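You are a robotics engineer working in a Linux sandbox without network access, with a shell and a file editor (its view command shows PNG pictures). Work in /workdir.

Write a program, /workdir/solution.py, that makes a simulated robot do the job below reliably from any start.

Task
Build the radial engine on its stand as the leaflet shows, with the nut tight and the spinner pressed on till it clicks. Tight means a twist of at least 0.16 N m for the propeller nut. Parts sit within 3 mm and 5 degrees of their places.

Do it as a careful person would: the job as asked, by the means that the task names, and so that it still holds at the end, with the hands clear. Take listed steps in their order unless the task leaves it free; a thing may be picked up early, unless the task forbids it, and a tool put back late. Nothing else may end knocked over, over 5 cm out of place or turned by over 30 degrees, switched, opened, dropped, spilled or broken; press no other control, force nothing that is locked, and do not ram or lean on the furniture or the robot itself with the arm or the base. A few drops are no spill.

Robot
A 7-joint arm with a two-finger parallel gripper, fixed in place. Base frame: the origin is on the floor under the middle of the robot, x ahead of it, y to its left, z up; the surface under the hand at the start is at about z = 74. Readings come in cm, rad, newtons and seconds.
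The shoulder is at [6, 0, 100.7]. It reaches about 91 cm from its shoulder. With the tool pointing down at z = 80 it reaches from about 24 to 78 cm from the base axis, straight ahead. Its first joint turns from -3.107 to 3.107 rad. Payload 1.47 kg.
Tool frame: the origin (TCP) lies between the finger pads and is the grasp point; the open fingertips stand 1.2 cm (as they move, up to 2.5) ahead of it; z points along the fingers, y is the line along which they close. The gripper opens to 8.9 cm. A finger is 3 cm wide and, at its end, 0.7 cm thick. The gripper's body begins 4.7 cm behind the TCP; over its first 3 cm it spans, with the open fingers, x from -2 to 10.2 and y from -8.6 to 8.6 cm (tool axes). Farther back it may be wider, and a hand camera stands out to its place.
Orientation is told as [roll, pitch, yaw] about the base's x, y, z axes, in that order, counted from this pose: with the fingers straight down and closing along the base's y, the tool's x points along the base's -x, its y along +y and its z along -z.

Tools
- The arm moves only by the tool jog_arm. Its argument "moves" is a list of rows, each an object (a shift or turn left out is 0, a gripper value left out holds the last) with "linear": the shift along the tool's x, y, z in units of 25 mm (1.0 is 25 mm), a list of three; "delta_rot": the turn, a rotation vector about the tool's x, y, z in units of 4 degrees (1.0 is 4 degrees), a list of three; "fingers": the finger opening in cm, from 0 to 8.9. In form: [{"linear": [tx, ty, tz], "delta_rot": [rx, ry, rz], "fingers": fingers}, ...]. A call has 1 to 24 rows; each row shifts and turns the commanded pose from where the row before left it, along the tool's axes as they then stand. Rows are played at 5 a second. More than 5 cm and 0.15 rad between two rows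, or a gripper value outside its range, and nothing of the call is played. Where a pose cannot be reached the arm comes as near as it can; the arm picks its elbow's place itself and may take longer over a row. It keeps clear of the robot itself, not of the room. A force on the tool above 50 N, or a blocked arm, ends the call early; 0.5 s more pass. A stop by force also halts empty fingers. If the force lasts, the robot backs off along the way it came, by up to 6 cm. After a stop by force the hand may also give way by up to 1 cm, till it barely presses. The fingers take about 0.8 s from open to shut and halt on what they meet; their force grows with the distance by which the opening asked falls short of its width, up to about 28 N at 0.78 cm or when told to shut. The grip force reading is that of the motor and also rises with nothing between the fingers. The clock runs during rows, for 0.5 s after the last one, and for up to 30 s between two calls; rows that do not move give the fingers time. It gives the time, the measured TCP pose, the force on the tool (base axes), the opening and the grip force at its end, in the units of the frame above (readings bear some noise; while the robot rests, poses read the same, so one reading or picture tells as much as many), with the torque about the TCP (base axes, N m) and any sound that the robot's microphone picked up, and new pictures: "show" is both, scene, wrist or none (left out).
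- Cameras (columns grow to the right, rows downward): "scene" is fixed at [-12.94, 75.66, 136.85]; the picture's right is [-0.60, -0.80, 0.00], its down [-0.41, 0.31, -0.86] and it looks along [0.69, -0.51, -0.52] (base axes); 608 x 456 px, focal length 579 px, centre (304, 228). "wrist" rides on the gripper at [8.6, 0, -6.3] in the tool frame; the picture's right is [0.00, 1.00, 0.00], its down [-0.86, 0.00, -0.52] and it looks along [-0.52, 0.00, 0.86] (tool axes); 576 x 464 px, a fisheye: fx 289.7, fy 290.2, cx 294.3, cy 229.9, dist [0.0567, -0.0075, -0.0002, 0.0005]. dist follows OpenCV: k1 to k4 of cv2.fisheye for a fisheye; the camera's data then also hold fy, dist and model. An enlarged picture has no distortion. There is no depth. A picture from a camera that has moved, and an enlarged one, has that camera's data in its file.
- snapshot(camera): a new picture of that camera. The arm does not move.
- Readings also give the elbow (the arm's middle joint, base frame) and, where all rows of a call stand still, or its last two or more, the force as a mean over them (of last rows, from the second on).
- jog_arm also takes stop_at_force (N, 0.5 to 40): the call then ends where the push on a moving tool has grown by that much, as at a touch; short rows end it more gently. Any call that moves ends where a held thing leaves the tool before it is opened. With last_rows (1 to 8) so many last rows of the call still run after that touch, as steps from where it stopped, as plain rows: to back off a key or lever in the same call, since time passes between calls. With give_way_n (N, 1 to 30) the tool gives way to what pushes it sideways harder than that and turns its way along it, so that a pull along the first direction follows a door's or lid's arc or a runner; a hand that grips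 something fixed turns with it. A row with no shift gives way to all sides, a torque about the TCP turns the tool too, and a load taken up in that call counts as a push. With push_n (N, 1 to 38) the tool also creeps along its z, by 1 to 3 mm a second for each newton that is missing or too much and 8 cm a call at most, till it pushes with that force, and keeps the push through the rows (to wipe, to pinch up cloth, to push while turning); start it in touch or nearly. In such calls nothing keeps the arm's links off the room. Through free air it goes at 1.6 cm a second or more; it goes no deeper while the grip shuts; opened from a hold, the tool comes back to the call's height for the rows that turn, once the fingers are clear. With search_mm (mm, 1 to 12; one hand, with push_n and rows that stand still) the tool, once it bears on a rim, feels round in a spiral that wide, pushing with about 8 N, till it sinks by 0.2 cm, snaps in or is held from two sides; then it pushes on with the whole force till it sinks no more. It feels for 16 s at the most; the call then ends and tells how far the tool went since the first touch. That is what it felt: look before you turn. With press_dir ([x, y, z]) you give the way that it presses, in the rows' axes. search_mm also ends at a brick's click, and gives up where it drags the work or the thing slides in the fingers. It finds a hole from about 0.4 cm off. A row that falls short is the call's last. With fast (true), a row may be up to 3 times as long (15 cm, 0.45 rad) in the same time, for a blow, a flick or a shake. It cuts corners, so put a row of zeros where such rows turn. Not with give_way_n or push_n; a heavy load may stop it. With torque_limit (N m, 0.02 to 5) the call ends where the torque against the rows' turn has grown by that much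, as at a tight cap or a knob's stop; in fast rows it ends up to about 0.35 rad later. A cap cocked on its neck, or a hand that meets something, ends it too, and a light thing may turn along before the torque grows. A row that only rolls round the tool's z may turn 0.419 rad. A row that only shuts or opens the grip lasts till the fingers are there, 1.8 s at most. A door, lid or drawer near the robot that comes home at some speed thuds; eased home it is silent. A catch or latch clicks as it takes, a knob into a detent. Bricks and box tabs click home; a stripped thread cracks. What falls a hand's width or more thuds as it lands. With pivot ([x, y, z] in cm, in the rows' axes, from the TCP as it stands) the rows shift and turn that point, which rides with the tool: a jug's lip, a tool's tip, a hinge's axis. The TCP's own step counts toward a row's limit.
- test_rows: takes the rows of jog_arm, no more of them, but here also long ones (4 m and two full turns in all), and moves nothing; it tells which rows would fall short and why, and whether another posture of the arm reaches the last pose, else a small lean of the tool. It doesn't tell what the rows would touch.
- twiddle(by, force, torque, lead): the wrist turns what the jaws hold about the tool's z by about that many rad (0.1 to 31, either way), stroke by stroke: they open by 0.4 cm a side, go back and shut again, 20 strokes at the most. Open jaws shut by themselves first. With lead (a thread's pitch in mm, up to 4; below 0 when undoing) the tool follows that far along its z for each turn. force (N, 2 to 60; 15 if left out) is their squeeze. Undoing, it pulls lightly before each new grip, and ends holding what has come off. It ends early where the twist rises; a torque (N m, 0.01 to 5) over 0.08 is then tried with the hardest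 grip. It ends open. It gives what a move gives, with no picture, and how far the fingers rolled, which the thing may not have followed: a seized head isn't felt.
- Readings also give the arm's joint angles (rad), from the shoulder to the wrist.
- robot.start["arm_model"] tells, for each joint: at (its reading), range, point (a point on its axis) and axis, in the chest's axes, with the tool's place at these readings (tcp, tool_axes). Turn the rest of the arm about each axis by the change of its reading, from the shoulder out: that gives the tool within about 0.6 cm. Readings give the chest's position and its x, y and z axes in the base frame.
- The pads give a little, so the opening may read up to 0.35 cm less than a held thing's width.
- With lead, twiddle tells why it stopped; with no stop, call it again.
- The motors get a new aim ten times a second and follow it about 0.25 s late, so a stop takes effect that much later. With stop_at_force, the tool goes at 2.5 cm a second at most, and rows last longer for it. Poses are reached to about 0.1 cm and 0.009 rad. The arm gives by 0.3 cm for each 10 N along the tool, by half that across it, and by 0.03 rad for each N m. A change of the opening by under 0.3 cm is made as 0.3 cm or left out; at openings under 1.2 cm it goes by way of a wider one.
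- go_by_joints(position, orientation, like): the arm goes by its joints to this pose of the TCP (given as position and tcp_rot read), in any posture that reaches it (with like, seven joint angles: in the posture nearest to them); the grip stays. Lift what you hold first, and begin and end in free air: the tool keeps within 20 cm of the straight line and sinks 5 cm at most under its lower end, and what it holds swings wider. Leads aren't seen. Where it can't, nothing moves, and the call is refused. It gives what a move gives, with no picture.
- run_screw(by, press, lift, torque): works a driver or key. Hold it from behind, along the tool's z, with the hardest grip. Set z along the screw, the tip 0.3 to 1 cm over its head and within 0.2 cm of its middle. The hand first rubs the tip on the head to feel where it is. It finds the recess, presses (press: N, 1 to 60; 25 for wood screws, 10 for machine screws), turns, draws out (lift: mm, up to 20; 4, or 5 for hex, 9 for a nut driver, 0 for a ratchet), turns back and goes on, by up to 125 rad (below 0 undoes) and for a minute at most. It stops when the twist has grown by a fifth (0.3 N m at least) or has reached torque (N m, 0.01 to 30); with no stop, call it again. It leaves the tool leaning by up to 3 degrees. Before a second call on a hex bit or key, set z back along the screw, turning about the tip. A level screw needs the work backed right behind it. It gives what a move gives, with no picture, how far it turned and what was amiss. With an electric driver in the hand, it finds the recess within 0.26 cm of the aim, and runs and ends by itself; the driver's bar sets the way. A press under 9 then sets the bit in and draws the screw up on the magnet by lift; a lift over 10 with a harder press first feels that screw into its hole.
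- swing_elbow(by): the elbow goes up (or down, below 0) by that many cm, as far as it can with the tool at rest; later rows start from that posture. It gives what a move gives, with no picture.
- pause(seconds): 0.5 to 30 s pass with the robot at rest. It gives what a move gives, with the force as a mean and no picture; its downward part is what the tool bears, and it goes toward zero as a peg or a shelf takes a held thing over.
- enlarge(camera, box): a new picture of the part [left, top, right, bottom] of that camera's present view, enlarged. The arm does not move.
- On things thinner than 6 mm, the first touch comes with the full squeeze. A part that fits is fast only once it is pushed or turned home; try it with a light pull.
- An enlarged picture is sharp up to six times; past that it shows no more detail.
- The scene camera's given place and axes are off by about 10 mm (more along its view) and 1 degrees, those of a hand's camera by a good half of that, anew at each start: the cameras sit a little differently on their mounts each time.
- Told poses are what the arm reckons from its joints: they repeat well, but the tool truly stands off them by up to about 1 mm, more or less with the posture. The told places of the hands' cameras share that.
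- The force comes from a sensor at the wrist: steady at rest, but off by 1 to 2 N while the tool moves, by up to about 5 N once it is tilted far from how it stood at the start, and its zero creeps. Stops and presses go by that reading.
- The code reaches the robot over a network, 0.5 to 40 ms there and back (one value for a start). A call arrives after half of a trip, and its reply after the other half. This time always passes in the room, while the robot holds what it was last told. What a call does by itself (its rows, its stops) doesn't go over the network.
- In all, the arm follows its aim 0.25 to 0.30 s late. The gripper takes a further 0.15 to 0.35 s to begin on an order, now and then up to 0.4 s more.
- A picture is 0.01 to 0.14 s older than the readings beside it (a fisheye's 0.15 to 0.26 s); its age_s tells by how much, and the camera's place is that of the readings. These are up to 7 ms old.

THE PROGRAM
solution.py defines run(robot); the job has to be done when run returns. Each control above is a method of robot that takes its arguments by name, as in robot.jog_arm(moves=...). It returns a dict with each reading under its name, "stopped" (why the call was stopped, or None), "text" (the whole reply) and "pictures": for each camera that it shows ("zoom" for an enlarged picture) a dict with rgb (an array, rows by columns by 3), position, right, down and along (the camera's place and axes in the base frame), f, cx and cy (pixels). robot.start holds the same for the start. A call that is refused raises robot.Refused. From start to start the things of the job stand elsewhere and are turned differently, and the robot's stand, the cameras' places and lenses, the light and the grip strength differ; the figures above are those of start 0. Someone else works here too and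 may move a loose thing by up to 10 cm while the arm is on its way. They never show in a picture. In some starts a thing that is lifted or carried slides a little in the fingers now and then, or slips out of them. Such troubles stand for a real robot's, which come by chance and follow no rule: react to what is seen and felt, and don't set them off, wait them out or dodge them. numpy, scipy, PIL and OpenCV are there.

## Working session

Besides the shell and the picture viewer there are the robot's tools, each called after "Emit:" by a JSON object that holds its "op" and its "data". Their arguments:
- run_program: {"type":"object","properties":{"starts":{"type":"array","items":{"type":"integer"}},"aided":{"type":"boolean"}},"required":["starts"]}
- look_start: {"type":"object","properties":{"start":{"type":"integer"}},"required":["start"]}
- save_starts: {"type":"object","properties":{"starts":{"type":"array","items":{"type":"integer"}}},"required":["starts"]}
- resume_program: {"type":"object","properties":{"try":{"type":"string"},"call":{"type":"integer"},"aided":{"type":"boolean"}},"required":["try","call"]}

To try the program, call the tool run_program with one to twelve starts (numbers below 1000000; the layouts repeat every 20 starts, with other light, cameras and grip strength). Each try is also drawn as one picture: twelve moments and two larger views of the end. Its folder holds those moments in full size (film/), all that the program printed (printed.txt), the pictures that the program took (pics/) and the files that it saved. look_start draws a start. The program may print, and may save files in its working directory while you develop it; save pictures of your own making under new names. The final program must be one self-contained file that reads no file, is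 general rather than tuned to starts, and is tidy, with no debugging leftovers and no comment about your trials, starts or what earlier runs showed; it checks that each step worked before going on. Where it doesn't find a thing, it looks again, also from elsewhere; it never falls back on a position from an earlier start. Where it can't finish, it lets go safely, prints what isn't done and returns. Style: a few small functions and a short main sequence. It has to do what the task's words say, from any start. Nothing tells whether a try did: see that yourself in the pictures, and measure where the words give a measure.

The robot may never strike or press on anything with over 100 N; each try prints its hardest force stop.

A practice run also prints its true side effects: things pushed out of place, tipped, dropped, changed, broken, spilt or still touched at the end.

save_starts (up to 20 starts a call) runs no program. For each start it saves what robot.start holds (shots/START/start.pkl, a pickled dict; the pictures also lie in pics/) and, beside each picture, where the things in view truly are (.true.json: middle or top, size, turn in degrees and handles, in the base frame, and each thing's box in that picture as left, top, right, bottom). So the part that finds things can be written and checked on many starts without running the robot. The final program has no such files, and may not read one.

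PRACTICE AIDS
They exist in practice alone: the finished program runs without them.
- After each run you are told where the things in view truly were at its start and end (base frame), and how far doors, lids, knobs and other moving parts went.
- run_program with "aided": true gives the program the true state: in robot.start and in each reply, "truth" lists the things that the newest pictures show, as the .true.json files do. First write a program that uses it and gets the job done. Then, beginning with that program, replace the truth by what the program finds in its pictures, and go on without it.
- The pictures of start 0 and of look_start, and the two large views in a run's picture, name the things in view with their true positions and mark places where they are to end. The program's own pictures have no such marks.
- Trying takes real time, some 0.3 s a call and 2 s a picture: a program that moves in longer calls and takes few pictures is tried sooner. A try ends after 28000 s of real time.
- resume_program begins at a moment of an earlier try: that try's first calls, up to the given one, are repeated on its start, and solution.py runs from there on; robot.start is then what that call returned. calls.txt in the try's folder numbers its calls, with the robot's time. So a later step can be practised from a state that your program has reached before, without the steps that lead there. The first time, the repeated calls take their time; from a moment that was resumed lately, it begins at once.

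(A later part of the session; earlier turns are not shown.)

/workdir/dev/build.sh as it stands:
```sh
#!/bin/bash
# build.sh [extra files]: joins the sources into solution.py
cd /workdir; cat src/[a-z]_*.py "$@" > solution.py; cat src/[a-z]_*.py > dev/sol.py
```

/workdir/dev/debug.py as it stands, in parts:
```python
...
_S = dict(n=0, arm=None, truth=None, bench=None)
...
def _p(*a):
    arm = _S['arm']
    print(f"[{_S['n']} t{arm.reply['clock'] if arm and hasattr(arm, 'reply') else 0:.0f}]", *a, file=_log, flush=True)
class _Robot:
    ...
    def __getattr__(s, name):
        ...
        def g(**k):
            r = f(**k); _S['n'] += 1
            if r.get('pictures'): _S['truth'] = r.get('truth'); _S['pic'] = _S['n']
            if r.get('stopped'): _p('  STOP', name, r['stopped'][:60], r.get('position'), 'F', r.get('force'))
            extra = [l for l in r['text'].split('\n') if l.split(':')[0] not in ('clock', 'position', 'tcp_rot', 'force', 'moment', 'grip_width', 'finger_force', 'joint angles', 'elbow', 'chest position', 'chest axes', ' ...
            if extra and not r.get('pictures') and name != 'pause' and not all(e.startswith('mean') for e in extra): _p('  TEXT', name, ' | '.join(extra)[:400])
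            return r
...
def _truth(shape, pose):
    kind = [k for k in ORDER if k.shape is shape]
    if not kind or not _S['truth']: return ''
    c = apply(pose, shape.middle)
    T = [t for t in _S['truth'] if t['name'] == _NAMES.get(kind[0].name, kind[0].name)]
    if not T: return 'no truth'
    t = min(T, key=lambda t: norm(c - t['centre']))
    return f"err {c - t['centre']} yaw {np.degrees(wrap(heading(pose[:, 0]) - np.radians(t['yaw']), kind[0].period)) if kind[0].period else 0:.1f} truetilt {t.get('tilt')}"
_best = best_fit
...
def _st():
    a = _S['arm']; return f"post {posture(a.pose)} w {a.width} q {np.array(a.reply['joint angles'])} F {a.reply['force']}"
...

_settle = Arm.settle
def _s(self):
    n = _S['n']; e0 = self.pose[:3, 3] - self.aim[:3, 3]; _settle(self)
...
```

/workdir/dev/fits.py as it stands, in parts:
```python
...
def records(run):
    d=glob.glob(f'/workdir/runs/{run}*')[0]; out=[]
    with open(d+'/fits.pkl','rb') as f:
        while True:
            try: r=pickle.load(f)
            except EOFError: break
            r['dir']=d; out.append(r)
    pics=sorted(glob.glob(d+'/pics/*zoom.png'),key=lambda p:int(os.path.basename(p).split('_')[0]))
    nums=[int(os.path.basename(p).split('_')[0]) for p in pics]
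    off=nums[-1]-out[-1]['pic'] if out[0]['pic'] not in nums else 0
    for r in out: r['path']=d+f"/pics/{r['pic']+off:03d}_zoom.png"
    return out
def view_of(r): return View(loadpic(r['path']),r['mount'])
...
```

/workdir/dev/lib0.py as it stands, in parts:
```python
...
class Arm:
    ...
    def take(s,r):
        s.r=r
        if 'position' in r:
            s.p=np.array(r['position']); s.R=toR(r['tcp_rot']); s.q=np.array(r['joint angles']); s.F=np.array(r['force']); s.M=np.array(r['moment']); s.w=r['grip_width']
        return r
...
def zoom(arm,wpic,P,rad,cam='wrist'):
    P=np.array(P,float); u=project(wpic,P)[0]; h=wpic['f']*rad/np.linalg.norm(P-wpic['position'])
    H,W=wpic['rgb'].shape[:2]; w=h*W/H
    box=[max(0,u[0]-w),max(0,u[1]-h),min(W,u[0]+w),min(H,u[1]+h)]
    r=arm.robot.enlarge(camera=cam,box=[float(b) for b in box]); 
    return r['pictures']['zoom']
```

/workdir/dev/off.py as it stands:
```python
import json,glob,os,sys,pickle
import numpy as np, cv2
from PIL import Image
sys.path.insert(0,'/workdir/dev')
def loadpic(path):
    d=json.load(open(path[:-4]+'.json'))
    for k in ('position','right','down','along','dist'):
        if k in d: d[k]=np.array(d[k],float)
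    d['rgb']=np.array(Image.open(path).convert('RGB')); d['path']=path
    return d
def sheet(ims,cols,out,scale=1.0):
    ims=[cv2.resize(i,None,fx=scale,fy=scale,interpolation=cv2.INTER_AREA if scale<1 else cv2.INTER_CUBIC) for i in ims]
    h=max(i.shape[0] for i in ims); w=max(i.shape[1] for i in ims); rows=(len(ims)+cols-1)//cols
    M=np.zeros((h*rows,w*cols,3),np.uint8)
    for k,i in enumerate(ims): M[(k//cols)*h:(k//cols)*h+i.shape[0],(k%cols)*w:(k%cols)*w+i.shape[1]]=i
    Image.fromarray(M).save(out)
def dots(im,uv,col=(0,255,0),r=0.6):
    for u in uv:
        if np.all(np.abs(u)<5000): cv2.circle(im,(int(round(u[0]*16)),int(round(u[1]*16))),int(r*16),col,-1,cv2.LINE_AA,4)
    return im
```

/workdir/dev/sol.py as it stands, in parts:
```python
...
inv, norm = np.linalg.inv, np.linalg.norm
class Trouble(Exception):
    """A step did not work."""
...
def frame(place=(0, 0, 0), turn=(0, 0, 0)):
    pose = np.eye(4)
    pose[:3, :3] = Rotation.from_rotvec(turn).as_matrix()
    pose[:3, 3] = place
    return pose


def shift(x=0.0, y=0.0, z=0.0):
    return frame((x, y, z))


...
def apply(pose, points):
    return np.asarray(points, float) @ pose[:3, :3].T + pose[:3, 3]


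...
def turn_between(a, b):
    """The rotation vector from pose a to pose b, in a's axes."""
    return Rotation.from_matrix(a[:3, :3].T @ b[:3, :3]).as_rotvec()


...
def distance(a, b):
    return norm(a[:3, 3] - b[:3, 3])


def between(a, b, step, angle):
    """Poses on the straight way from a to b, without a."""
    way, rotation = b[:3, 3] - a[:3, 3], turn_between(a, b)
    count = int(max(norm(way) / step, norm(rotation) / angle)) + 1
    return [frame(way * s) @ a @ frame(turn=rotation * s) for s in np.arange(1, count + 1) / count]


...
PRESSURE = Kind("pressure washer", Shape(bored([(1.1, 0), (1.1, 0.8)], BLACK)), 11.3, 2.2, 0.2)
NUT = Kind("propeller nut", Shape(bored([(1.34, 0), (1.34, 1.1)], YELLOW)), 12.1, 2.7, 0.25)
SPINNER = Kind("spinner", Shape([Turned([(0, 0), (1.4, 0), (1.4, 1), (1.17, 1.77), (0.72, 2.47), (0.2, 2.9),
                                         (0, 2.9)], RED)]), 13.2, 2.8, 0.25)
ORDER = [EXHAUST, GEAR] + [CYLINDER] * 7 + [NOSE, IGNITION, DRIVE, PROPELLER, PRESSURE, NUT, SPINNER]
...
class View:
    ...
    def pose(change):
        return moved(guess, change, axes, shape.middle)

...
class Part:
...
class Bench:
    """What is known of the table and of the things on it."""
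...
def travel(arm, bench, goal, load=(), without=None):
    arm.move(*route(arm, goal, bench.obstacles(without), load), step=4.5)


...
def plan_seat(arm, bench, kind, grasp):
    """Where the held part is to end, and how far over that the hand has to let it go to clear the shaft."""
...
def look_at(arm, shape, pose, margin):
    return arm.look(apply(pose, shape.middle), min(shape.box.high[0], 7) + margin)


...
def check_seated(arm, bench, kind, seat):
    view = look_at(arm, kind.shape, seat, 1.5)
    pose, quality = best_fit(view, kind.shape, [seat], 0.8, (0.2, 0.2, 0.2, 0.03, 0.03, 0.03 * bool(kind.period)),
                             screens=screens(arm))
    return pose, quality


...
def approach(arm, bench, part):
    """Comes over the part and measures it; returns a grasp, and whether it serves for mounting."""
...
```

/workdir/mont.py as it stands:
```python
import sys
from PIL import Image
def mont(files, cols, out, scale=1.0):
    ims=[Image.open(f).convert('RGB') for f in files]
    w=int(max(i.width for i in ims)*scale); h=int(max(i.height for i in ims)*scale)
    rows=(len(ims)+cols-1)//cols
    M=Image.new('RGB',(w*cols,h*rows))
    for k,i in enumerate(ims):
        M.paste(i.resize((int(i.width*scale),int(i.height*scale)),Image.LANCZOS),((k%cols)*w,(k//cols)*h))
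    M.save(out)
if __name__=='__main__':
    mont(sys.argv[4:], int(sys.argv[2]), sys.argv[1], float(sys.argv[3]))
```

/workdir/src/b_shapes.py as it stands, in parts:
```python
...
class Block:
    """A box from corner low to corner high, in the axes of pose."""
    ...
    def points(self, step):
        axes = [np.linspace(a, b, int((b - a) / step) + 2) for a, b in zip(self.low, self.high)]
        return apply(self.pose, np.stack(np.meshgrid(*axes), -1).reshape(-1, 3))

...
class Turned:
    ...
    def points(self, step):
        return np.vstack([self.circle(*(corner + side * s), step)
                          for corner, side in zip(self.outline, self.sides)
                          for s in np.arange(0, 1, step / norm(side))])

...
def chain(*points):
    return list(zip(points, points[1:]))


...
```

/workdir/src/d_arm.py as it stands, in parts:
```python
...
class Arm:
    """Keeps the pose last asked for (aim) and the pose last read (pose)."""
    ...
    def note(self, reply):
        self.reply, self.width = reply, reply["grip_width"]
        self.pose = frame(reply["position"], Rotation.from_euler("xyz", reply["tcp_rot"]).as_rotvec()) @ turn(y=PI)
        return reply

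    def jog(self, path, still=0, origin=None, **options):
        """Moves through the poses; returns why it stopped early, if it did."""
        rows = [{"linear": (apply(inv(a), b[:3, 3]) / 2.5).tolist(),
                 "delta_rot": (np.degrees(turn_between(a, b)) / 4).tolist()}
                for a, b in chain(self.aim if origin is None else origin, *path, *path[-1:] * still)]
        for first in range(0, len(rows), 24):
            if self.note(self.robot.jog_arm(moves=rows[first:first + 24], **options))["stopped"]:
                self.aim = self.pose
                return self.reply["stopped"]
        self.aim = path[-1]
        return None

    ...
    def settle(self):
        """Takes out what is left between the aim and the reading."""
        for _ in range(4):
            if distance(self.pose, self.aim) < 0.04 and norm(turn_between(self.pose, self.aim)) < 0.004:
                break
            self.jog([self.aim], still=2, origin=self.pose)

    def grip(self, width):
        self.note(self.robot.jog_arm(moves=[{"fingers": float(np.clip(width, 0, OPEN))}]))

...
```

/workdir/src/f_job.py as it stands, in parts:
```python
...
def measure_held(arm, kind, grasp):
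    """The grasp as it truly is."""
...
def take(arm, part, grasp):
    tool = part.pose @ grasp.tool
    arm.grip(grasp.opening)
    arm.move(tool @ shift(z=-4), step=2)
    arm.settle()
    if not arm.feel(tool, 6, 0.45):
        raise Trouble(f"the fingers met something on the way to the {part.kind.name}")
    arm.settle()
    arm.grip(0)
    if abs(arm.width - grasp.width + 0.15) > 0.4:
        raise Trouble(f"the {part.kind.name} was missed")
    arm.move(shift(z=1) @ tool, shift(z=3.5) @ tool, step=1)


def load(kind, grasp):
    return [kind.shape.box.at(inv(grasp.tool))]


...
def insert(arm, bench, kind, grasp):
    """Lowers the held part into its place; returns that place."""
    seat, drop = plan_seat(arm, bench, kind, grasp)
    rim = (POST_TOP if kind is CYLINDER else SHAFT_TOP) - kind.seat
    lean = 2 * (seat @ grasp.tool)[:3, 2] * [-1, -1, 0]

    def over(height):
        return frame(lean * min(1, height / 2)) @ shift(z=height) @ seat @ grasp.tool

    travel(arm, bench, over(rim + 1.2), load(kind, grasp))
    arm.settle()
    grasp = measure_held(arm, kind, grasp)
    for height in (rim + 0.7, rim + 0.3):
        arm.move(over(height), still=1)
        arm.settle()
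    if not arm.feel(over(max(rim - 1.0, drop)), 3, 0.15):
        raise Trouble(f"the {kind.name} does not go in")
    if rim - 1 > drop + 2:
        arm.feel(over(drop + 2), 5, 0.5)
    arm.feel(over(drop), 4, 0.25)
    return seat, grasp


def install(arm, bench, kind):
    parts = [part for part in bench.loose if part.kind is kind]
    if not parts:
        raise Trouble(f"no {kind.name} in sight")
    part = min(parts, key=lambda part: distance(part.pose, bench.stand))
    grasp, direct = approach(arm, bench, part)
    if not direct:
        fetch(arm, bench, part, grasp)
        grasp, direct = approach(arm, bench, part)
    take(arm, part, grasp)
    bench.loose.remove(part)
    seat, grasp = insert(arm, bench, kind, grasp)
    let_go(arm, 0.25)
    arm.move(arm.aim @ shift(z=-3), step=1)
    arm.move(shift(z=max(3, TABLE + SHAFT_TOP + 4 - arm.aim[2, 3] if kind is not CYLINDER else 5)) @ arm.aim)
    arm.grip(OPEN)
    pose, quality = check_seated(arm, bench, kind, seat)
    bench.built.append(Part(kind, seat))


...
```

```bash
cd /workdir; python - <<'E'
s=open('src/d_arm.py').read()
a=s.index('    def jog(self'); b=s.index('    def grip(self')
s=s[:a]+'''    def jog(self, path, **options):
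        """Moves through the poses; returns why it stopped early, if it did."""
        rows = [{"linear": (apply(inv(a), b[:3, 3]) / 2.5).tolist(),
                 "delta_rot": (np.degrees(turn_between(a, b)) / 4).tolist()} for a, b in chain(self.aim, *path)]
        for first in range(0, len(rows), 24):
            if self.note(self.robot.jog_arm(moves=rows[first:first + 24], **options))["stopped"]:
                break
        self.aim = self.pose
        return self.reply["stopped"]

    def move(self, *poses, step=3.0):
        """Goes straight from pose to pose through free air."""
        path = [pose for a, b in chain(self.aim, *poses) for pose in between(a, b, step, 0.14)]
        stopped = self.jog(path + path[-1:])
        if stopped or distance(self.pose, path[-1]) > 1 or norm(turn_between(self.pose, path[-1])) > 0.06:
            raise Trouble(stopped or "the arm fell short")
        self.aim = frame((path[-1] - self.pose)[:3, 3] / 2) @ self.pose @ frame(turn=turn_between(self.pose, path[-1]) / 2)

    def feel(self, pose, force=5.0, step=0.3, **options):
        """Goes gently towards pose; tells whether it got there without a touch."""
        return not self.jog(between(self.aim, pose, step, 0.02), stop_at_force=force, **options)

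'''+s[b:]
open('src/d_arm.py','w').write(s)
s=open('src/f_job.py').read()
s=s.replace('''    arm.move(tool @ shift(z=-4), step=2)
    arm.settle()
''','''    arm.move(tool @ shift(z=-4), step=2)
''').replace('''    arm.settle()
    arm.grip(0)''','''    arm.grip(0)''')
a=s.index('    travel(arm, bench, over(rim + 1.2)'); b=s.index('def install(')
s=s[:a]+'''    def height():
        return (arm.pose @ inv(grasp.tool))[2, 3] - seat[2, 3]

    travel(arm, bench, over(rim + 1.3), load(kind, grasp))
    for nudge in ((0, 0), (0, 0), (0.1, 0), (-0.1, 0), (0, 0.1), (0, -0.1)):
        grasp = measure_held(arm, kind, grasp)
        aside = frame(arm.pose[:3, :2] @ nudge)
        arm.move(aside @ over(rim + 0.7))
        arm.move(aside @ over(rim + 0.3))
        arm.feel(shift(z=-1.1) @ arm.aim, 6, 0.15)
        if height() < rim - 0.45:
            break
        arm.move(shift(z=0.5) @ arm.aim, over(rim + 1.3))
    else:
        raise Trouble(f"the {kind.name} does not go in")
    if kind is NUT or kind is SPINNER:
        return seat, grasp
    for goal, step in ((drop + 2, 0.5), (drop + 0.4, 0.3), (drop - 0.1, 0.15)):
        for _ in range(3):
            if height() > goal + 0.25:
                arm.feel(frame((over(goal) - over(height()))[:3, 3]) @ arm.aim, 8, step)
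    if height() > drop + 0.2:
        raise Trouble(f"the {kind.name} sticks")
    return seat, grasp


'''+s[b:]
open('src/f_job.py','w').write(s)
s=open('dev/debug.py').read()
s=s[:s.index('\n_settle = Arm.settle')]
s+='''
_feel = Arm.feel
def _f(self, pose, *a, **k):
    r = _feel(self, pose, *a, **k)
    if VERBOSE: _p('    feel', r, 'left', self.pose[:3, 3] - pose[:3, 3], 'F', self.reply['force'], 'M', self.reply['moment'])
    return r
Arm.feel = _f
VERBOSE = True
def _dump(bench, arm):
    return dict(n=_S['n'], bearing=bench.bearing, front=bench.front, stand=bench.stand, mount=arm.mount, leaflet=(bench.leaflet.low, bench.leaflet.high, bench.leaflet.pose), loose=[(p.kind.name, p.pose) for p in bench.loose], built=[(p.kind.name, p.pose) for p in bench.built], start=arm.robot.start['pictures']['wrist'], camera=arm.camera)
_inst = install
def install(arm, bench, kind):
    pickle.dump(_dump(bench, arm), open('points.pkl', 'ab')); _p('CHECKPOINT', kind.name)
    return _inst(arm, bench, kind)
def restore(robot, run, n):
    import glob
    with open(glob.glob(f'/workdir/runs/{run}*')[0] + '/points.pkl', 'rb') as f:
        while (d := pickle.load(f))['n'] != n: pass
    robot.start['pictures'] = {'wrist': d['start']}
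    arm = Arm(robot); arm.mount, arm.camera = d['mount'], d['camera']; _S['n'] = n
    K = {k.name: k for k in ORDER}
    bench = Bench(d['bearing']); bench.front, bench.stand = d['front'], d['stand']; bench.leaflet = Block(*d['leaflet'][:2], pose=d['leaflet'][2])
    bench.loose = [Part(K[a], b) for a, b in d['loose']]; bench.built = [Part(K[a], b) for a, b in d['built']]
    return arm, bench
'''
s=s.replace("if r.get('stopped'): _p(","if r.get('stopped') and 'as much as was asked' not in r['stopped']: _p(").replace("r['stopped'][:60]","r['stopped'][:160]")
open('dev/debug.py','w').write(s)
s=open('dev/fits.py').read()
a=s.index("    pics=sorted("); b=s.index("    return out")
s=s[:a]+'''    pics=sorted(glob.glob(d+'/pics/*zoom.png'),key=lambda p:int(os.path.basename(p).split('_')[0]))
    keys=sorted({r['pic'] for r in out}); pics=pics[-len(keys):] if len(pics)>=len(keys) else pics
    for r in out: r['path']=pics[keys.index(r['pic'])]
'''+s[b:]
open('dev/fits.py','w').write(s)
E
bash dev/build.sh dev/debug.py; cd dev; python fits.py 010
```

```text
(no output)
```

View /workdir/v/a.png

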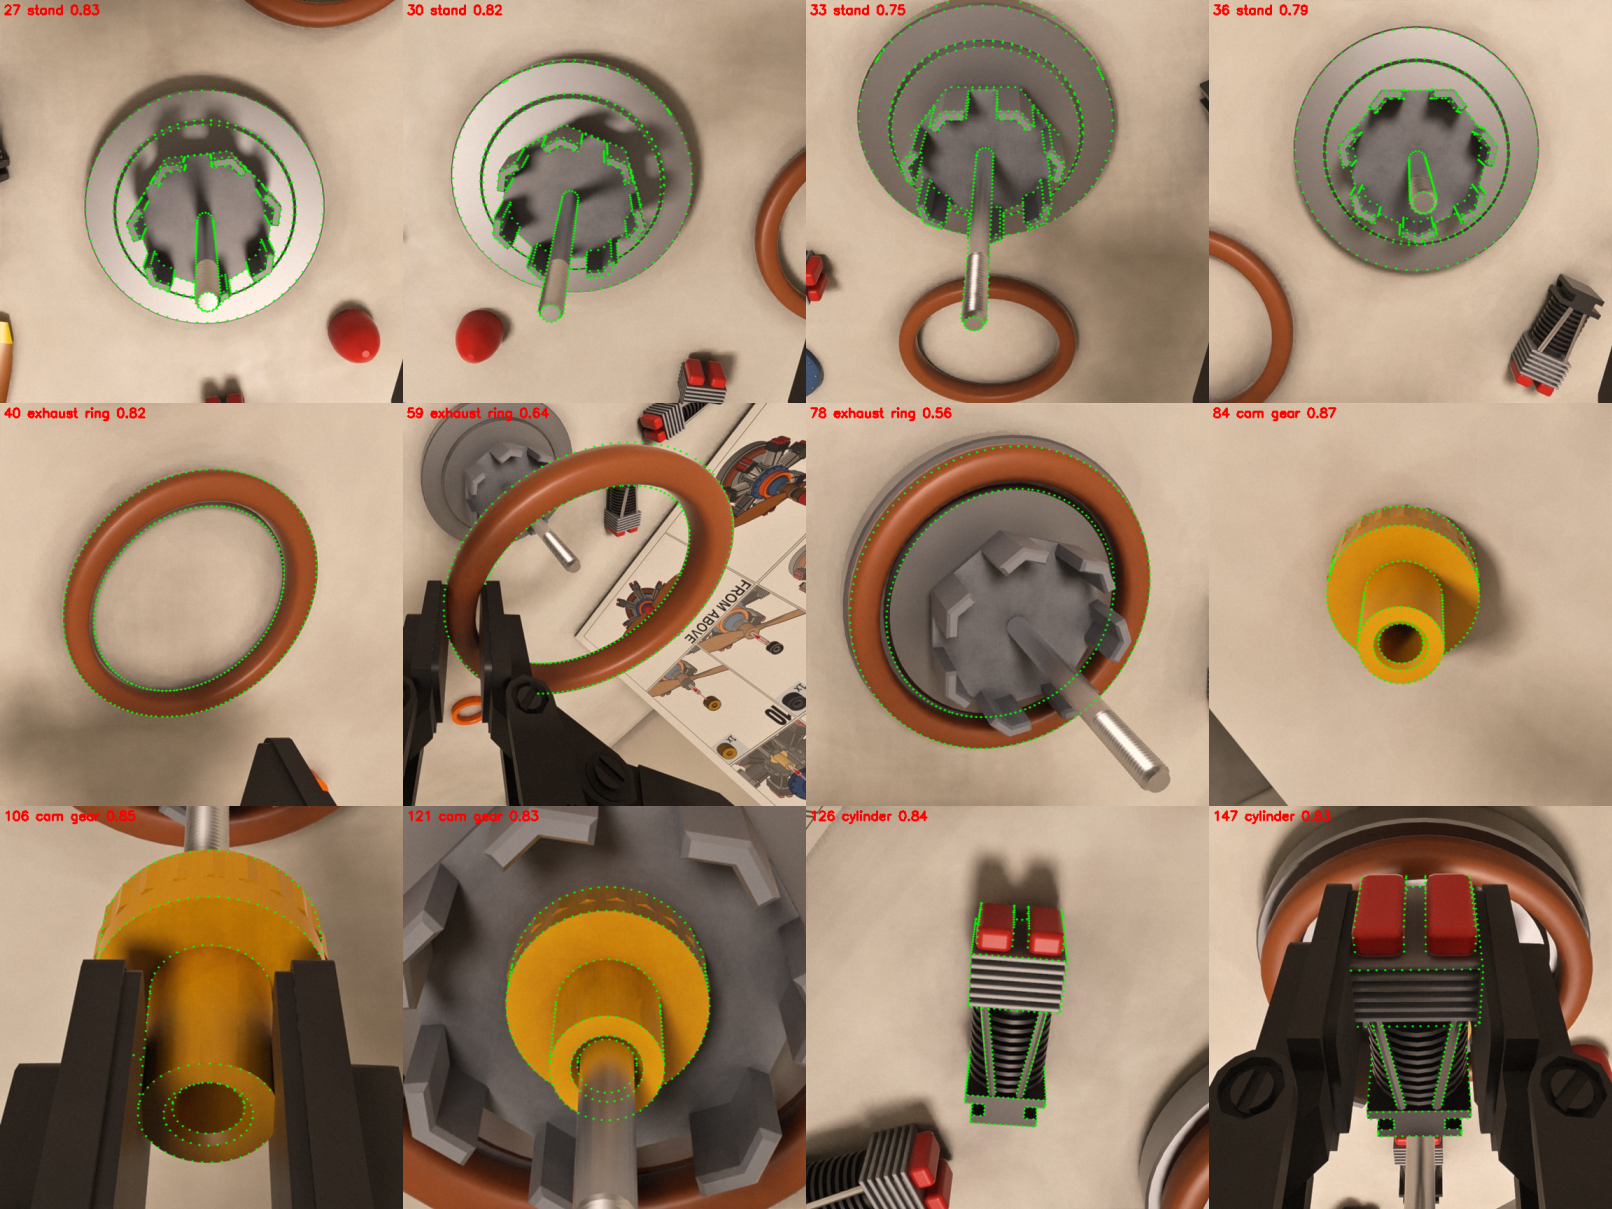

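Emit:
{"op": "run_program", "data": {"starts": [0], "aided": true}}

```text
start 0: the program ran to its end; ended at 738 s after 485 calls; force stops 0; side effects: none; picture: runs/012_start0/film.png
truly, at the start (base frame, cm): exhaust ring middle [55.4, 3.5, 74.7], turned -147.0 degrees; cam gear middle [39.0, -16.2, 75.7], turned -39.0 degrees; nose case middle [40.3, -3.1, 75.5], turned 31.0 degrees; ignition ring middle [65.3, -12.5, 74.5], turned -83.0 degrees; drive washer middle [57.9, -17.6, 74.5], turned 101.0 degrees; two-blade propeller middle [54.7, 44.9, 74.6], turned -74.0 degrees; pressure washer middle [53.4, -19.2, 74.4], turned -92.0 degrees; engine cylinder middle [40.9, 7.2, 75.2], turned 14.0 degrees; engine cylinder middle [64.9, 22.6, 75.2], turned -51.0 degrees; engine cylinder middle [42.8, 31.7, 75.2], turned -49.0 degrees; engine cylinder middle [39.2, 44.2, 75.2], turned -80.0 degrees; engine cylinder middle [64.0, 31.5, 75.2], turned -120.0 degrees; engine cylinder middle [54.8, 62.3, 75.2], turned 178.0 degrees; engine cylinder middle [62.8, 46.5, 75.2], turned 94.0 degrees; propeller nut middle [46.6, -14.4, 74.5], turned -58.0 degrees; spinner middle [40.5, 21.8, 75.4], turned -78.0 degrees
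truly, at the end (base frame, cm): exhaust ring middle [52.0, 19.9, 76.3], turned -120.0 degrees; nose case middle [52.0, 20.0, 81.5], turned 61.0 degrees; ignition ring middle [51.9, 20.0, 81.3], turned -54.0 degrees; drive washer middle [52.0, 20.0, 83.5], turned 162.0 degrees; two-blade propeller middle [52.0, 20.0, 84.6], turned -91.0 degrees; pressure washer middle [52.0, 20.0, 85.7], turned -46.0 degrees; engine cylinder middle [55.6, 24.6, 78.7], turned 51.0 degrees; engine cylinder middle [55.6, 15.5, 78.7], turned -51.0 degrees; engine cylinder middle [57.8, 20.0, 78.7], turned 0.0 degrees; engine cylinder middle [50.7, 25.7, 78.7], turned 103.0 degrees; engine cylinder middle [50.7, 14.4, 78.7], turned -103.0 degrees; engine cylinder middle [46.8, 17.5, 78.7], turned -154.0 degrees; engine cylinder middle [46.8, 22.5, 78.7], turned 154.0 degrees; propeller nut middle [46.6, -14.4, 74.5], turned -58.0 degrees; spinner middle [40.5, 21.8, 75.4], turned -78.0 degrees; crankcase stand middle [52.0, 20.0, 81.1], turned -90.0 degrees
```

```bash
cd /workdir; tail -n +8 runs/012_start0/log.txt | grep -v -e CHECKP -e plan_seat -e 'feel True' -e '] take' | cut -c1-170 | sed 's/ truetilt/ tt/'
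```

```text
[40 t79]   fit exhaust ring q=0.82 d=[-0.16  0.18  0.1 ] r(deg)=[-0. -0. -0.] err [0.03 0.16 0.07] yaw 0.0 tt 0
[49 t93]   fit exhaust ring q=0.65 d=[ 0.13  0.04 -0.02] r(deg)=[-0.05 -0.15 -0.  ] err [-0.1   0.13  0.1 ] yaw 0.0 tt 1
[55 t104] insert (0.2s) post [ 0.4  44.23 78.58 -1.62 -0.2   0.  ] w 1.36 q [-0.48  0.26  0.81  2.5  -0.55  0.3  -1.22] F [-1.8, -0.6, 6.0]
[61 t112]   fit exhaust ring q=0.62 d=[ 0.04 -0.1   0.08] r(deg)=[-0.37 -0.68  0.  ] err [-0.01  0.1   0.04] yaw 0.0 tt 0
[61 t112] install (0.4s) =====exhaust ring
[67 t123]   fit cam gear q=0.87 d=[-0.21  0.22 -0.  ] r(deg)=[0. 0. 0.] err [ 0.01  0.06 -0.04] yaw 0.0 tt 0
[77 t141]   fit cam gear q=0.86 d=[-0.09  0.06  0.03] r(deg)=[-0.28  0.45  0.  ] err [-0.01  0.04 -0.03] yaw 0.0 tt 1
[80 t145]     feel False left [ 0.01 -0.02  0.47] F [0.0, -0.2, -0.3] M [-0.02, 0.06, 0.0]
[83 t148]   fit cam gear q=0.85 d=[ 0.01  0.02 -0.01] r(deg)=[ 0.   -0.13  0.  ] err [ 0.02  0.07 -0.07] yaw 0.0 tt 1
[86 t152]     feel False left [ 0.01 -0.01  0.52] F [0.0, 0.0, 0.0] M [0.01, 0.0, 0.01]
[89 t155]   fit cam gear q=0.86 d=[-0.    0.02 -0.  ] r(deg)=[-0.03 -0.04  0.  ] err [ 0.03  0.12 -0.03] yaw 0.0 tt 1
[95 t165] insert (0.7s) post [ 0.41 50.14 83.76 -1.42  0.   -0.01] w 1.68 q [ 0.43  0.28 -0.01  2.09 -0.    0.78 -1.42] F [0.0, 0.0, -0.1]
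[101 t172]   fit cam gear q=0.83 d=[-0.04 -0.01  0.08] r(deg)=[-0.17 -0.01 -0.  ] err [-0.02  0.13  0.05] yaw 0.0 tt 0
[101 t172] install (0.8s) =====cam gear
[106 t180]   fit cylinder q=0.84 d=[-0.06  0.22 -0.02] r(deg)=[ 0.   -0.   -4.79] err [ 0.    0.11 -0.06] yaw -0.4 tt 0
[115 t194]   fit cylinder q=0.82 d=[ 0.03 -0.1  -0.01] r(deg)=[ 0.1  -0.28 -0.81] err [0.07 0.1  0.02] yaw 0.4 tt 0
[120 t200] insert (0.1s) post [ 0.28 52.46 80.39  1.19  0.    0.01] w 2.52 q [ 0.7   0.44 -0.44  2.01  0.27  0.74  1.  ] F [-0.6, -0.1, 2.2]
[126 t207]   fit cylinder q=0.80 d=[-0.03  0.03 -0.07] r(deg)=[-0.19 -0.4  -0.01] err [ 0.01  0.16 -0.  ] yaw -0.3 tt 2
[126 t207] install (0.4s) =====cylinder
[131 t214]   fit cylinder q=0.84 d=[-0.11 -0.08 -0.02] r(deg)=[ 0.  -0.  -2.8] err [ 0.04  0.07 -0.06] yaw -0.4 tt 0
[140 t228]   fit cylinder q=0.82 d=[ 0.15 -0.08 -0.02] r(deg)=[-0.03  0.63 -0.65] err [ 0.03  0.15 -0.01] yaw -0.3 tt 1
[145 t235] insert (0.3s) post [ 0.36 56.66 80.35  0.37  0.   -0.01] w 2.52 q [ 0.25  0.53  0.13  1.81 -0.08  0.81  0.42] F [0.1, -0.1, 0.4]
[151 t242]   fit cylinder q=0.87 d=[ 0.01  0.04 -0.09] r(deg)=[0.04 1.91 0.  ] err [ 0.    0.19 -0.02] yaw 0.2 tt 2
[151 t242] install (0.5s) =====cylinder
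[155 t249]   fit cylinder q=0.84 d=[-0.1  -0.26 -0.01] r(deg)=[0.   0.   2.19] err [ 0.05  0.13 -0.04] yaw 0.4 tt 0
[164 t263]   fit cylinder q=0.83 d=[-0.02 -0.07 -0.  ] r(deg)=[ 0.26 -0.16 -0.32] err [ 0.03  0.1  -0.05] yaw 0.4 tt 0
[167 t267]     feel False left [ 0.03 -0.06  0.45] F [-0.3, -1.0, -0.3] M [-0.13, 0.03, 0.02]
[170 t270]   fit cylinder q=0.83 d=[-0.02  0.04 -0.  ] r(deg)=[ 0.04 -0.15  0.1 ] err [0.   0.11 0.01] yaw 0.3 tt 0
[173 t274]     feel False left [-0.03 -0.04  0.42] F [-0.7, -0.2, 0.3] M [-0.05, 0.03, 0.03]
[176 t276]   fit cylinder q=0.83 d=[-0.   -0.01  0.  ] r(deg)=[ 0.03  0.05 -0.08] err [0.07 0.05 0.01] yaw 0.6 tt 1
[181 t283] insert (0.4s) post [ 0.29 46.33 80.4   2.09 -0.01  0.  ] w 2.48 q [ 0.53  0.25 -0.24  2.25  0.1   0.66  2.02] F [-0.9, -0.4, 2.5]
[187 t290]   fit cylinder q=0.87 d=[-0.01 -0.06 -0.06] r(deg)=[ 1.58 -0.67  0.01] err [0.05 0.05 0.  ] yaw 0.3 tt 2
[187 t290] install (0.8s) =====cylinder
[191 t297]   fit cylinder q=0.83 d=[ 0.29  0.29 -0.01] r(deg)=[-0.    0.    1.93] err [-0.02  0.14 -0.04] yaw 0.6 tt 0
[200 t311]   fit cylinder q=0.80 d=[ 0.08  0.02 -0.03] r(deg)=[-0.08  0.15 -0.4 ] err [0.11 0.21 0.06] yaw 0.0 tt 0
[205 t318] insert (0.3s) post [ 0.47 56.56 80.34 -0.42  0.   -0.01] w 2.52 q [ 0.62  0.53 -0.17  1.82  0.11  0.81 -0.49] F [-0.1, 0.1, 2.9]
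[211 t325]   fit cylinder q=0.82 d=[-0.07 -0.05 -0.12] r(deg)=[ 0.17 -0.16 -0.06] err [-0.06  0.   -0.06] yaw 0.5 tt 2
[211 t325] install (0.7s) =====cylinder
[216 t334]   fit cylinder q=0.86 d=[-0.04  0.02 -0.01] r(deg)=[0.   0.   4.79] err [ 0.09  0.07 -0.04] yaw 0.6 tt 0
[226 t352]   fit cylinder q=0.85 d=[ 0.2   0.05 -0.07] r(deg)=[ 0.22  0.36 -0.13] err [-0.01  0.14  0.08] yaw 0.2 tt 0
[231 t359] insert (0.3s) post [ 0.54 51.91 80.31 -1.24 -0.01 -0.01] w 2.48 q [ 0.48  0.39  0.07  2.04 -0.05  0.71 -1.2 ] F [-0.4, 1.2, 2.0]
[237 t366]   fit cylinder q=0.82 d=[ 0.01 -0.09 -0.14] r(deg)=[ 0.12 -0.06 -0.05] err [ 0.04 -0.03 -0.08] yaw -0.0 tt 2
[237 t366] install (0.6s) =====cylinder
[241 t373]   fit cylinder q=0.80 d=[ 0.05 -0.11 -0.02] r(deg)=[-0.    0.    6.17] err [-0.02  0.07 -0.05] yaw -0.0 tt 0
[251 t390] fetch (0.1s) post [ 0.74 57.54 84.27  0.63 -0.    0.2 ] w 8.03 q [ 1.06  0.42 -0.3   1.94 -0.01  0.65  0.69] F [0.0, -0.1, 0.1]
[255 t397]   fit cylinder q=0.85 d=[-0.    0.06 -0.01] r(deg)=[-0.    0.   -0.26] err [ 0.03  0.13 -0.05] yaw -0.1 tt 0
[264 t411]   fit cylinder q=0.85 d=[-0.01  0.09 -0.07] r(deg)=[ 0.15  0.19 -0.09] err [-0.06  0.15  0.03] yaw 0.3 tt 0
[267 t415]     feel False left [-0.04  0.08  0.56] F [-1.0, -0.1, 0.8] M [-0.04, -0.01, 0.0]
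[270 t418]   fit cylinder q=0.85 d=[0.01 0.05 0.  ] r(deg)=[-0.08  0.1   0.04] err [-0.02  0.2   0.04] yaw -0.2 tt 0
[273 t422]     feel False left [-0.01  0.06  0.52] F [-0.6, -0.1, 0.6] M [-0.01, 0.06, -0.01]
[276 t424]   fit cylinder q=0.85 d=[ 0.02 -0.04  0.01] r(deg)=[0.11 0.01 0.02] err [-0.07  0.09  0.09] yaw 0.3 tt 0
[279 t428]     feel False left [0.01 0.02 0.51] F [-0.3, -0.2, 0.1] M [-0.01, 0.06, -0.02]
[282 t431]   fit cylinder q=0.85 d=[0.   0.06 0.02] r(deg)=[-0.09 -0.05 -0.09] err [-0.04  0.12  0.1 ] yaw -0.4 tt 0
[285 t434]     feel False left [ 0.1  -0.01  0.85] F [0.4, 0.0, 1.1] M [-0.05, -0.02, 0.02]
[288 t437]   fit cylinder q=0.86 d=[-0.04 -0.03 -0.01] r(deg)=[-0.06  0.01 -0.05] err [-0.07  0.09  0.04] yaw -0.3 tt 0
[291 t441]     feel False left [-0.03  0.02  0.59] F [-0.8, -0.1, 0.5] M [-0.04, -0.02, -0.01]
[294 t444]   fit cylinder q=0.86 d=[0.01 0.01 0.01] r(deg)=[ 0.05  0.08 -0.01] err [-0.12  0.1   0.05] yaw -0.4 tt 0
[299 t450] insert (0.5s) post [ 0.53 45.74 80.31 -2.17 -0.   -0.01] w 2.48 q [ 0.34  0.23  0.19  2.29 -0.08  0.62 -2.1 ] F [-4.1, 1.2, 4.2]
[305 t458]   fit cylinder q=0.82 d=[ 0.05 -0.08 -0.13] r(deg)=[0.01 0.08 0.01] err [ 0.07  0.05 -0.06] yaw 0.4 tt 2
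[305 t458] install (1.2s) =====cylinder
[309 t465]   fit cylinder q=0.81 d=[-0.28  0.13 -0.01] r(deg)=[ 0.   -0.    2.56] err [ 0.02  0.1  -0.05] yaw 0.1 tt 0
[317 t480]     feel False left [-0.06  0.05  0.02] F [0.5, 0.5, 0.8] M [-0.08, 0.08, 0.04]
[319 t483] fetch (0.1s) post [ 0.85 59.24 83.64 -0.68 -0.    0.55] w 8.03 q [ 0.35  0.44  0.48  2.08  0.6   0.31 -1.32] F [0.0, 0.1, -0.1]
[323 t489]   fit cylinder q=0.86 d=[ 0.03  0.05 -0.  ] r(deg)=[-0.   -0.    0.19] err [ 0.05  0.11 -0.04] yaw -0.2 tt 0
[332 t505]   fit cylinder q=0.83 d=[ 0.02  0.06 -0.06] r(deg)=[0.2  0.25 0.29] err [-0.04  0.08  0.06] yaw -0.4 tt 0
[335 t509]     feel False left [-0.07 -0.04  0.56] F [-0.3, 0.1, 0.3] M [-0.06, 0.02, 0.0]
[338 t512]   fit cylinder q=0.83 d=[ 0.02 -0.03  0.01] r(deg)=[-0.08  0.06  0.01] err [-0.01  0.01  0.12] yaw -0.4 tt 0
[341 t515]     feel False left [-0.03 -0.01  0.66] F [0.1, 0.2, 0.4] M [-0.11, 0.09, -0.01]
[344 t518]   fit cylinder q=0.82 d=[-0.    0.01 -0.02] r(deg)=[-0.06 -0.11 -0.04] err [-0.04  0.09  0.09] yaw 0.2 tt 0
[349 t525]     feel False left [-0.01  0.02  0.21] F [-0.1, 0.3, 0.7] M [-0.06, 0.01, 0.0]
[349 t525] insert (0.4s) post [ 0.41 43.12 80.39  3.09 -0.   -0.  ] w 2.48 q [-0.96  0.8   1.41  2.31 -1.02  0.99 -2.49] F [-0.1, 0.3, 0.7]
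[355 t532]   fit cylinder q=0.87 d=[-0.02 -0.01 -0.05] r(deg)=[ 0.5  -2.02  0.02] err [0.02 0.11 0.02] yaw -0.1 tt 2
[355 t532] install (1.0s) =====cylinder
[360 t544]   fit nose case q=0.84 d=[-0.25  0.19  0.06] r(deg)=[ 0. -0. -0.] err [0.05 0.14 0.02] yaw 0.0 tt 0
[369 t560]   fit nose case q=0.88 d=[ 0.01 -0.07 -0.05] r(deg)=[ 0.28 -0.32  0.  ] err [ 0.03  0.09 -0.04] yaw 0.0 tt 0
[375 t570] insert (0.5s) post [ 0.41 50.13 83.74  1.46 -0.    0.  ] w 4.0 q [-2.13 -0.34  2.51  2.08  0.27  0.81  1.27] F [0.1, 0.3, -0.3]
[381 t577]   fit nose case q=0.79 d=[-0.   -0.04  0.12] r(deg)=[ 0.35  0.17 -0.  ] err [0.02 0.09 0.09] yaw 0.0 tt 0
[381 t577] install (0.8s) =====nose case
[386 t588]   fit ignition ring q=0.80 d=[ 0.12 -0.05 -0.01] r(deg)=[-0.  0. -0.] err [ 0.04  0.14 -0.04] yaw 0.0 tt 0
[395 t604]   fit ignition ring q=0.74 d=[ 0.05 -0.1   0.04] r(deg)=[-0.08  0.23  0.  ] err [0.07 0.07 0.05] yaw 0.0 tt 0
[401 t614] insert (0.6s) post [ 0.41 50.05 83.61  1.45 -0.   -0.  ] w 5.56 q [ 0.43  0.28 -0.02  2.09  0.01  0.78  1.45] F [0.6, 0.8, 0.7]
[407 t620]   fit ignition ring q=0.62 d=[-0.06 -0.07  0.05] r(deg)=[-0.09 -0.23  0.  ] err [0.06 0.07 0.01] yaw 0.0 tt 0
[407 t620] install (0.8s) =====ignition ring
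[412 t628]   fit drive washer q=0.71 d=[-0.04  0.07 -0.  ] r(deg)=[-0.  0.  0.] err [ 0.09  0.15 -0.04] yaw 0.0 tt 0
[422 t646]   fit drive washer q=0.82 d=[ 0.02 -0.09 -0.01] r(deg)=[-0.14  0.31  0.  ] err [ 0.04  0.08 -0.  ] yaw 0.0 tt 0
[428 t654] insert (0.3s) post [ 0.41 50.18 85.66  1.46  0.   -0.01] w 2.72 q [ 0.44  0.24 -0.03  2.08  0.02  0.82  1.44] F [-1.3, -0.2, 3.2]
[434 t661]   fit drive washer q=0.73 d=[0.05 0.   0.08] r(deg)=[-0.64 -0.58 -0.  ] err [0.08 0.14 0.04] yaw 0.0 tt 0
[434 t661] install (0.5s) =====drive washer
[438 t667]   fit propeller q=0.77 d=[ 0.18 -0.04 -0.01] r(deg)=[ 0.   -0.   -0.27] err [0.01 0.14 0.01] yaw 0.8 tt 0
[447 t681]   fit propeller q=0.76 d=[-0.2  -0.09  0.03] r(deg)=[ 0.04 -0.25 -0.8 ] err [ 0.03  0.22 -0.07] yaw 1.0 tt 0
[453 t690] insert (0.4s) post [ 0.41 50.14 86.63  1.99 -0.    0.  ] w 2.6 q [ 0.53  0.23 -0.12  2.06  0.04  0.85  1.97] F [0.7, 4.0, 1.6]
[459 t697]   fit propeller q=0.70 d=[ 0.02  0.03 -0.07] r(deg)=[ 0.52 -0.14 -0.15] err [ 0.04  0.17 -0.06] yaw 0.9 tt 0
[459 t697] install (0.7s) =====propeller
[464 t706]   fit pressure washer q=0.89 d=[-0.    0.21 -0.  ] r(deg)=[-0. -0.  0.] err [ 0.03  0.09 -0.04] yaw 0.0 tt 0
[474 t723]   fit pressure washer q=0.90 d=[ 0.01 -0.11 -0.07] r(deg)=[-0.07 -0.19 -0.  ] err [-0.01  0.1   0.03] yaw 0.0 tt 0
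[479 t730] insert (0.5s) post [ 0.41 50.18 87.96  1.46  0.    0.  ] w 2.12 q [ 0.47  0.21 -0.06  2.05  0.01  0.88  1.45] F [-0.2, 0.2, 2.3]
[485 t738]   fit pressure washer q=0.77 d=[ 0.06 -0.    0.06] r(deg)=[ 0.29 -0.1   0.  ] err [0.08 0.14 0.03] yaw 0.0 tt 0
[485 t738] install (0.7s) =====pressure washer
```

View /workdir/runs/012_start0/film.png

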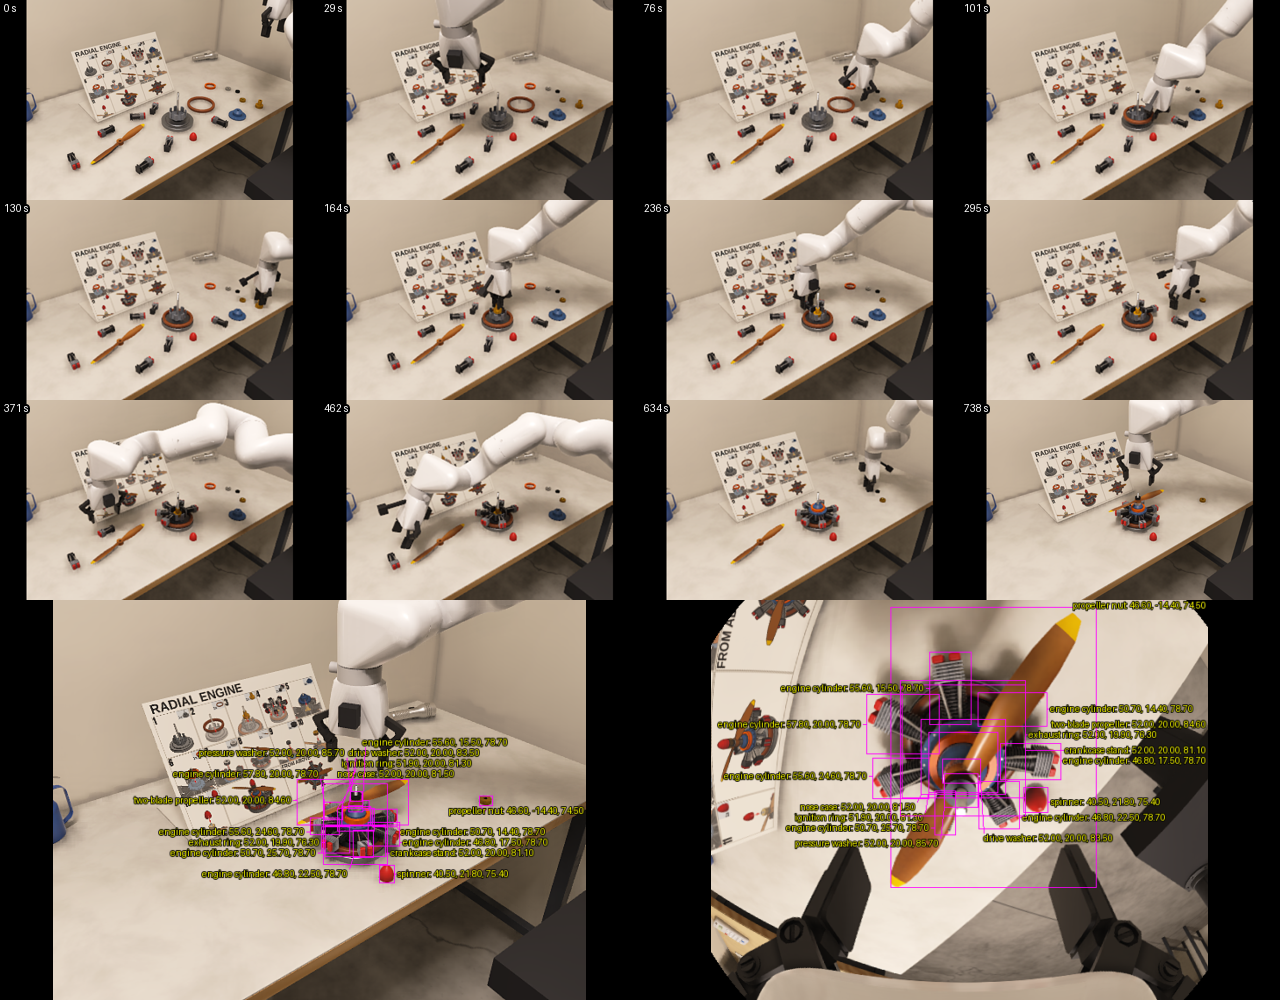

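```bash
cd /workdir; grep CHECKP runs/012_start0/log.txt | tr '\n' ' '; cat > dev/x1.py <<'E'
def run(robot):
    arm, bench = restore(robot, '012', 459)
    bench.loose = [p for p in bench.loose if p.kind is not PRESSURE]; bench.built.append(Part(PRESSURE, bench.stand @ shift(z=11.3)))
    part = [p for p in bench.loose if p.kind is NUT][0]
    grasp, direct = approach(arm, bench, part)
    take(arm, part, grasp); bench.loose.remove(part)
    seat, drop = plan_seat(arm, bench, NUT, grasp)
    over = lambda h: shift(z=h) @ seat @ grasp.tool
    travel(arm, bench, over(3.5), load(NUT, grasp))
    grasp = measure_held(arm, NUT, grasp)
    arm.move(over(2.9)); arm.move(over(2.5))
    arm.feel(over(0), 5, 0.15)
    h = lambda: (arm.pose @ inv(grasp.tool))[2, 3] - seat[2, 3]
    _p('height', h(), _st())
    look_at(arm, NUT.shape, shift(z=h()) @ seat, 1.5)
    _p('MARK')
    for k in range(2):
        arm.note(arm.robot.twiddle(by=12, lead=1.25, torque=0.25))
        _p('height', h(), _st(), arm.pose[:3, 3])
        check_seated(arm, bench, NUT, shift(z=h()) @ seat)
E
bash dev/build.sh dev/debug.py dev/x1.py
```

```text
[36 t66] CHECKPOINT exhaust ring [62 t114] CHECKPOINT cam gear [101 t172] CHECKPOINT cylinder [127 t208] CHECKPOINT cylinder [151 t242] CHECKPOINT cylinder [187 t290] CHECKPOINT cylinder [211 t325] CHECKPOINT cylinder [237 t366] CHECKPOINT cylinder [305 t458] CHECKPOINT cylinder [355 t532] CHECKPOINT nose case [382 t581] CHECKPOINT ignition ring [407 t620] CHECKPOINT drive washer [434 t661] CHECKPOINT propeller [459 t697] CHECKPOINT pressure washer 
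```

Emit:
{"op": "resume_program", "data": {"try": "runs/012_start0", "call": 485, "aided": true}}

```text
start 0: the program ran to its end; ended at 873 s after 26 calls; force stops 0; side effects: none; picture: runs/013_start0/film.png
truly, at the start (base frame, cm): exhaust ring middle [55.4, 3.5, 74.7], turned -147.0 degrees; cam gear middle [39.0, -16.2, 75.7], turned -39.0 degrees; nose case middle [40.3, -3.1, 75.5], turned 31.0 degrees; ignition ring middle [65.3, -12.5, 74.5], turned -83.0 degrees; drive washer middle [57.9, -17.6, 74.5], turned 101.0 degrees; two-blade propeller middle [54.7, 44.9, 74.6], turned -74.0 degrees; pressure washer middle [53.4, -19.2, 74.4], turned -92.0 degrees; engine cylinder middle [40.9, 7.2, 75.2], turned 14.0 degrees; engine cylinder middle [64.9, 22.6, 75.2], turned -51.0 degrees; engine cylinder middle [42.8, 31.7, 75.2], turned -49.0 degrees; engine cylinder middle [39.2, 44.2, 75.2], turned -80.0 degrees; engine cylinder middle [64.0, 31.5, 75.2], turned -120.0 degrees; engine cylinder middle [54.8, 62.3, 75.2], turned 178.0 degrees; engine cylinder middle [62.8, 46.5, 75.2], turned 94.0 degrees; propeller nut middle [46.6, -14.4, 74.5], turned -58.0 degrees; spinner middle [40.5, 21.8, 75.4], turned -78.0 degrees
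truly, at the end (base frame, cm): exhaust ring middle [52.0, 19.9, 76.3], turned -120.0 degrees; nose case middle [52.0, 20.0, 81.5], turned 61.0 degrees; ignition ring middle [51.9, 20.0, 81.3], turned -54.0 degrees; drive washer middle [52.0, 20.0, 83.5], turned 162.0 degrees; two-blade propeller middle [52.0, 20.0, 84.6], turned -91.0 degrees; pressure washer middle [52.0, 20.0, 85.7], turned -46.0 degrees; engine cylinder middle [55.6, 24.6, 78.7], turned 51.0 degrees; engine cylinder middle [55.6, 15.5, 78.7], turned -51.0 degrees; engine cylinder middle [57.8, 20.0, 78.7], turned 0.0 degrees; engine cylinder middle [50.7, 25.7, 78.7], turned 103.0 degrees; engine cylinder middle [50.7, 14.4, 78.7], turned -103.0 degrees; engine cylinder middle [46.8, 17.5, 78.7], turned -154.0 degrees; engine cylinder middle [46.8, 22.5, 78.7], turned 154.0 degrees; propeller nut middle [52.0, 20.0, 87.0], turned 50.0 degrees; spinner middle [40.5, 21.8, 75.4], turned -78.0 degrees; crankcase stand middle [52.0, 20.0, 81.1], turned -90.0 degrees
```

```bash
cd /workdir; cut -c1-330 runs/013_start0/log.txt; cd dev; python fits.py 013; cd ..; python mont.py v/b.png 3 0.8 $(ls runs/013_start0/pics/*zoom.png | tail -3)
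```

```text
[464 t746]   fit propeller nut q=0.81 d=[ 0.03  0.03 -0.02] r(deg)=[-0.  0.  0.] err [ 0.05  0.1  -0.  ] yaw 0.0 truetilt 0
[468 t752]     feel True left [ 0.07 -0.09  0.05] F [0.0, 0.8, 0.5] M [-0.13, 0.02, 0.0]
[470 t755] take (0.0s) propeller nut post [-0.34 43.07 80.17  1.5  -0.   -0.01] w 2.72 q [ 0.05  0.17 -0.39  2.38  0.13  0.61  1.4 ] F [0.3, 0.6, 0.2]
[470 t755] plan_seat (0.0s) drop 0.00
[474 t763]   fit propeller nut q=0.90 d=[ 0.   -0.11  0.03] r(deg)=[0.16 0.05 0.  ] err [-0.02  0.11 -0.04] yaw 0.0 truetilt 0
[477 t769]     feel False left [-0.   -0.02  0.82] F [-0.2, 0.6, 1.2] M [-0.1, 0.03, 0.02]
[477 t769] height 0.8220118470907494 post [ 0.41 50.12 89.66  1.46 -0.   -0.  ] w 2.72 q [ 0.44  0.18 -0.03  2.03  0.01  0.94  1.45] F [-0.2, 0.6, 1.2]
[479 t770] MARK
[480 t770]   TEXT twiddle fingers rolled: 12.008 | strokes: 5
[480 t820] height 0.5913987802085074 post [ 0.41 50.17 89.43  0.89 -0.01  0.01] w 4.12 q [ 0.33  0.19  0.09  2.02 -0.04  0.93  0.93] F [-0.1, 0.5, 0.6] [51.99 20.05 89.43]
[482 t821]   fit propeller nut q=0.82 d=[-0.02  0.01 -0.03] r(deg)=[ 0.09 -0.51  0.  ] err [ 0.    0.15 -0.03] yaw 0.0 truetilt 0
[483 t821]   TEXT twiddle fingers rolled: 12.008 | strokes: 6
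[483 t872] height 0.32051694097317807 post [ 0.41 50.17 89.16  0.33 -0.03  0.  ] w 4.12 q [ 0.27  0.2   0.16  2.03 -0.07  0.93  0.39] F [0.5, 0.5, 0.2] [51.97 20.09 89.16]
[485 t874]   fit propeller nut q=0.85 d=[-0.03 -0.02  0.03] r(deg)=[ 0.15 -0.71 -0.  ] err [-0.    0.12 -0.03] yaw 0.0 truetilt 0
```

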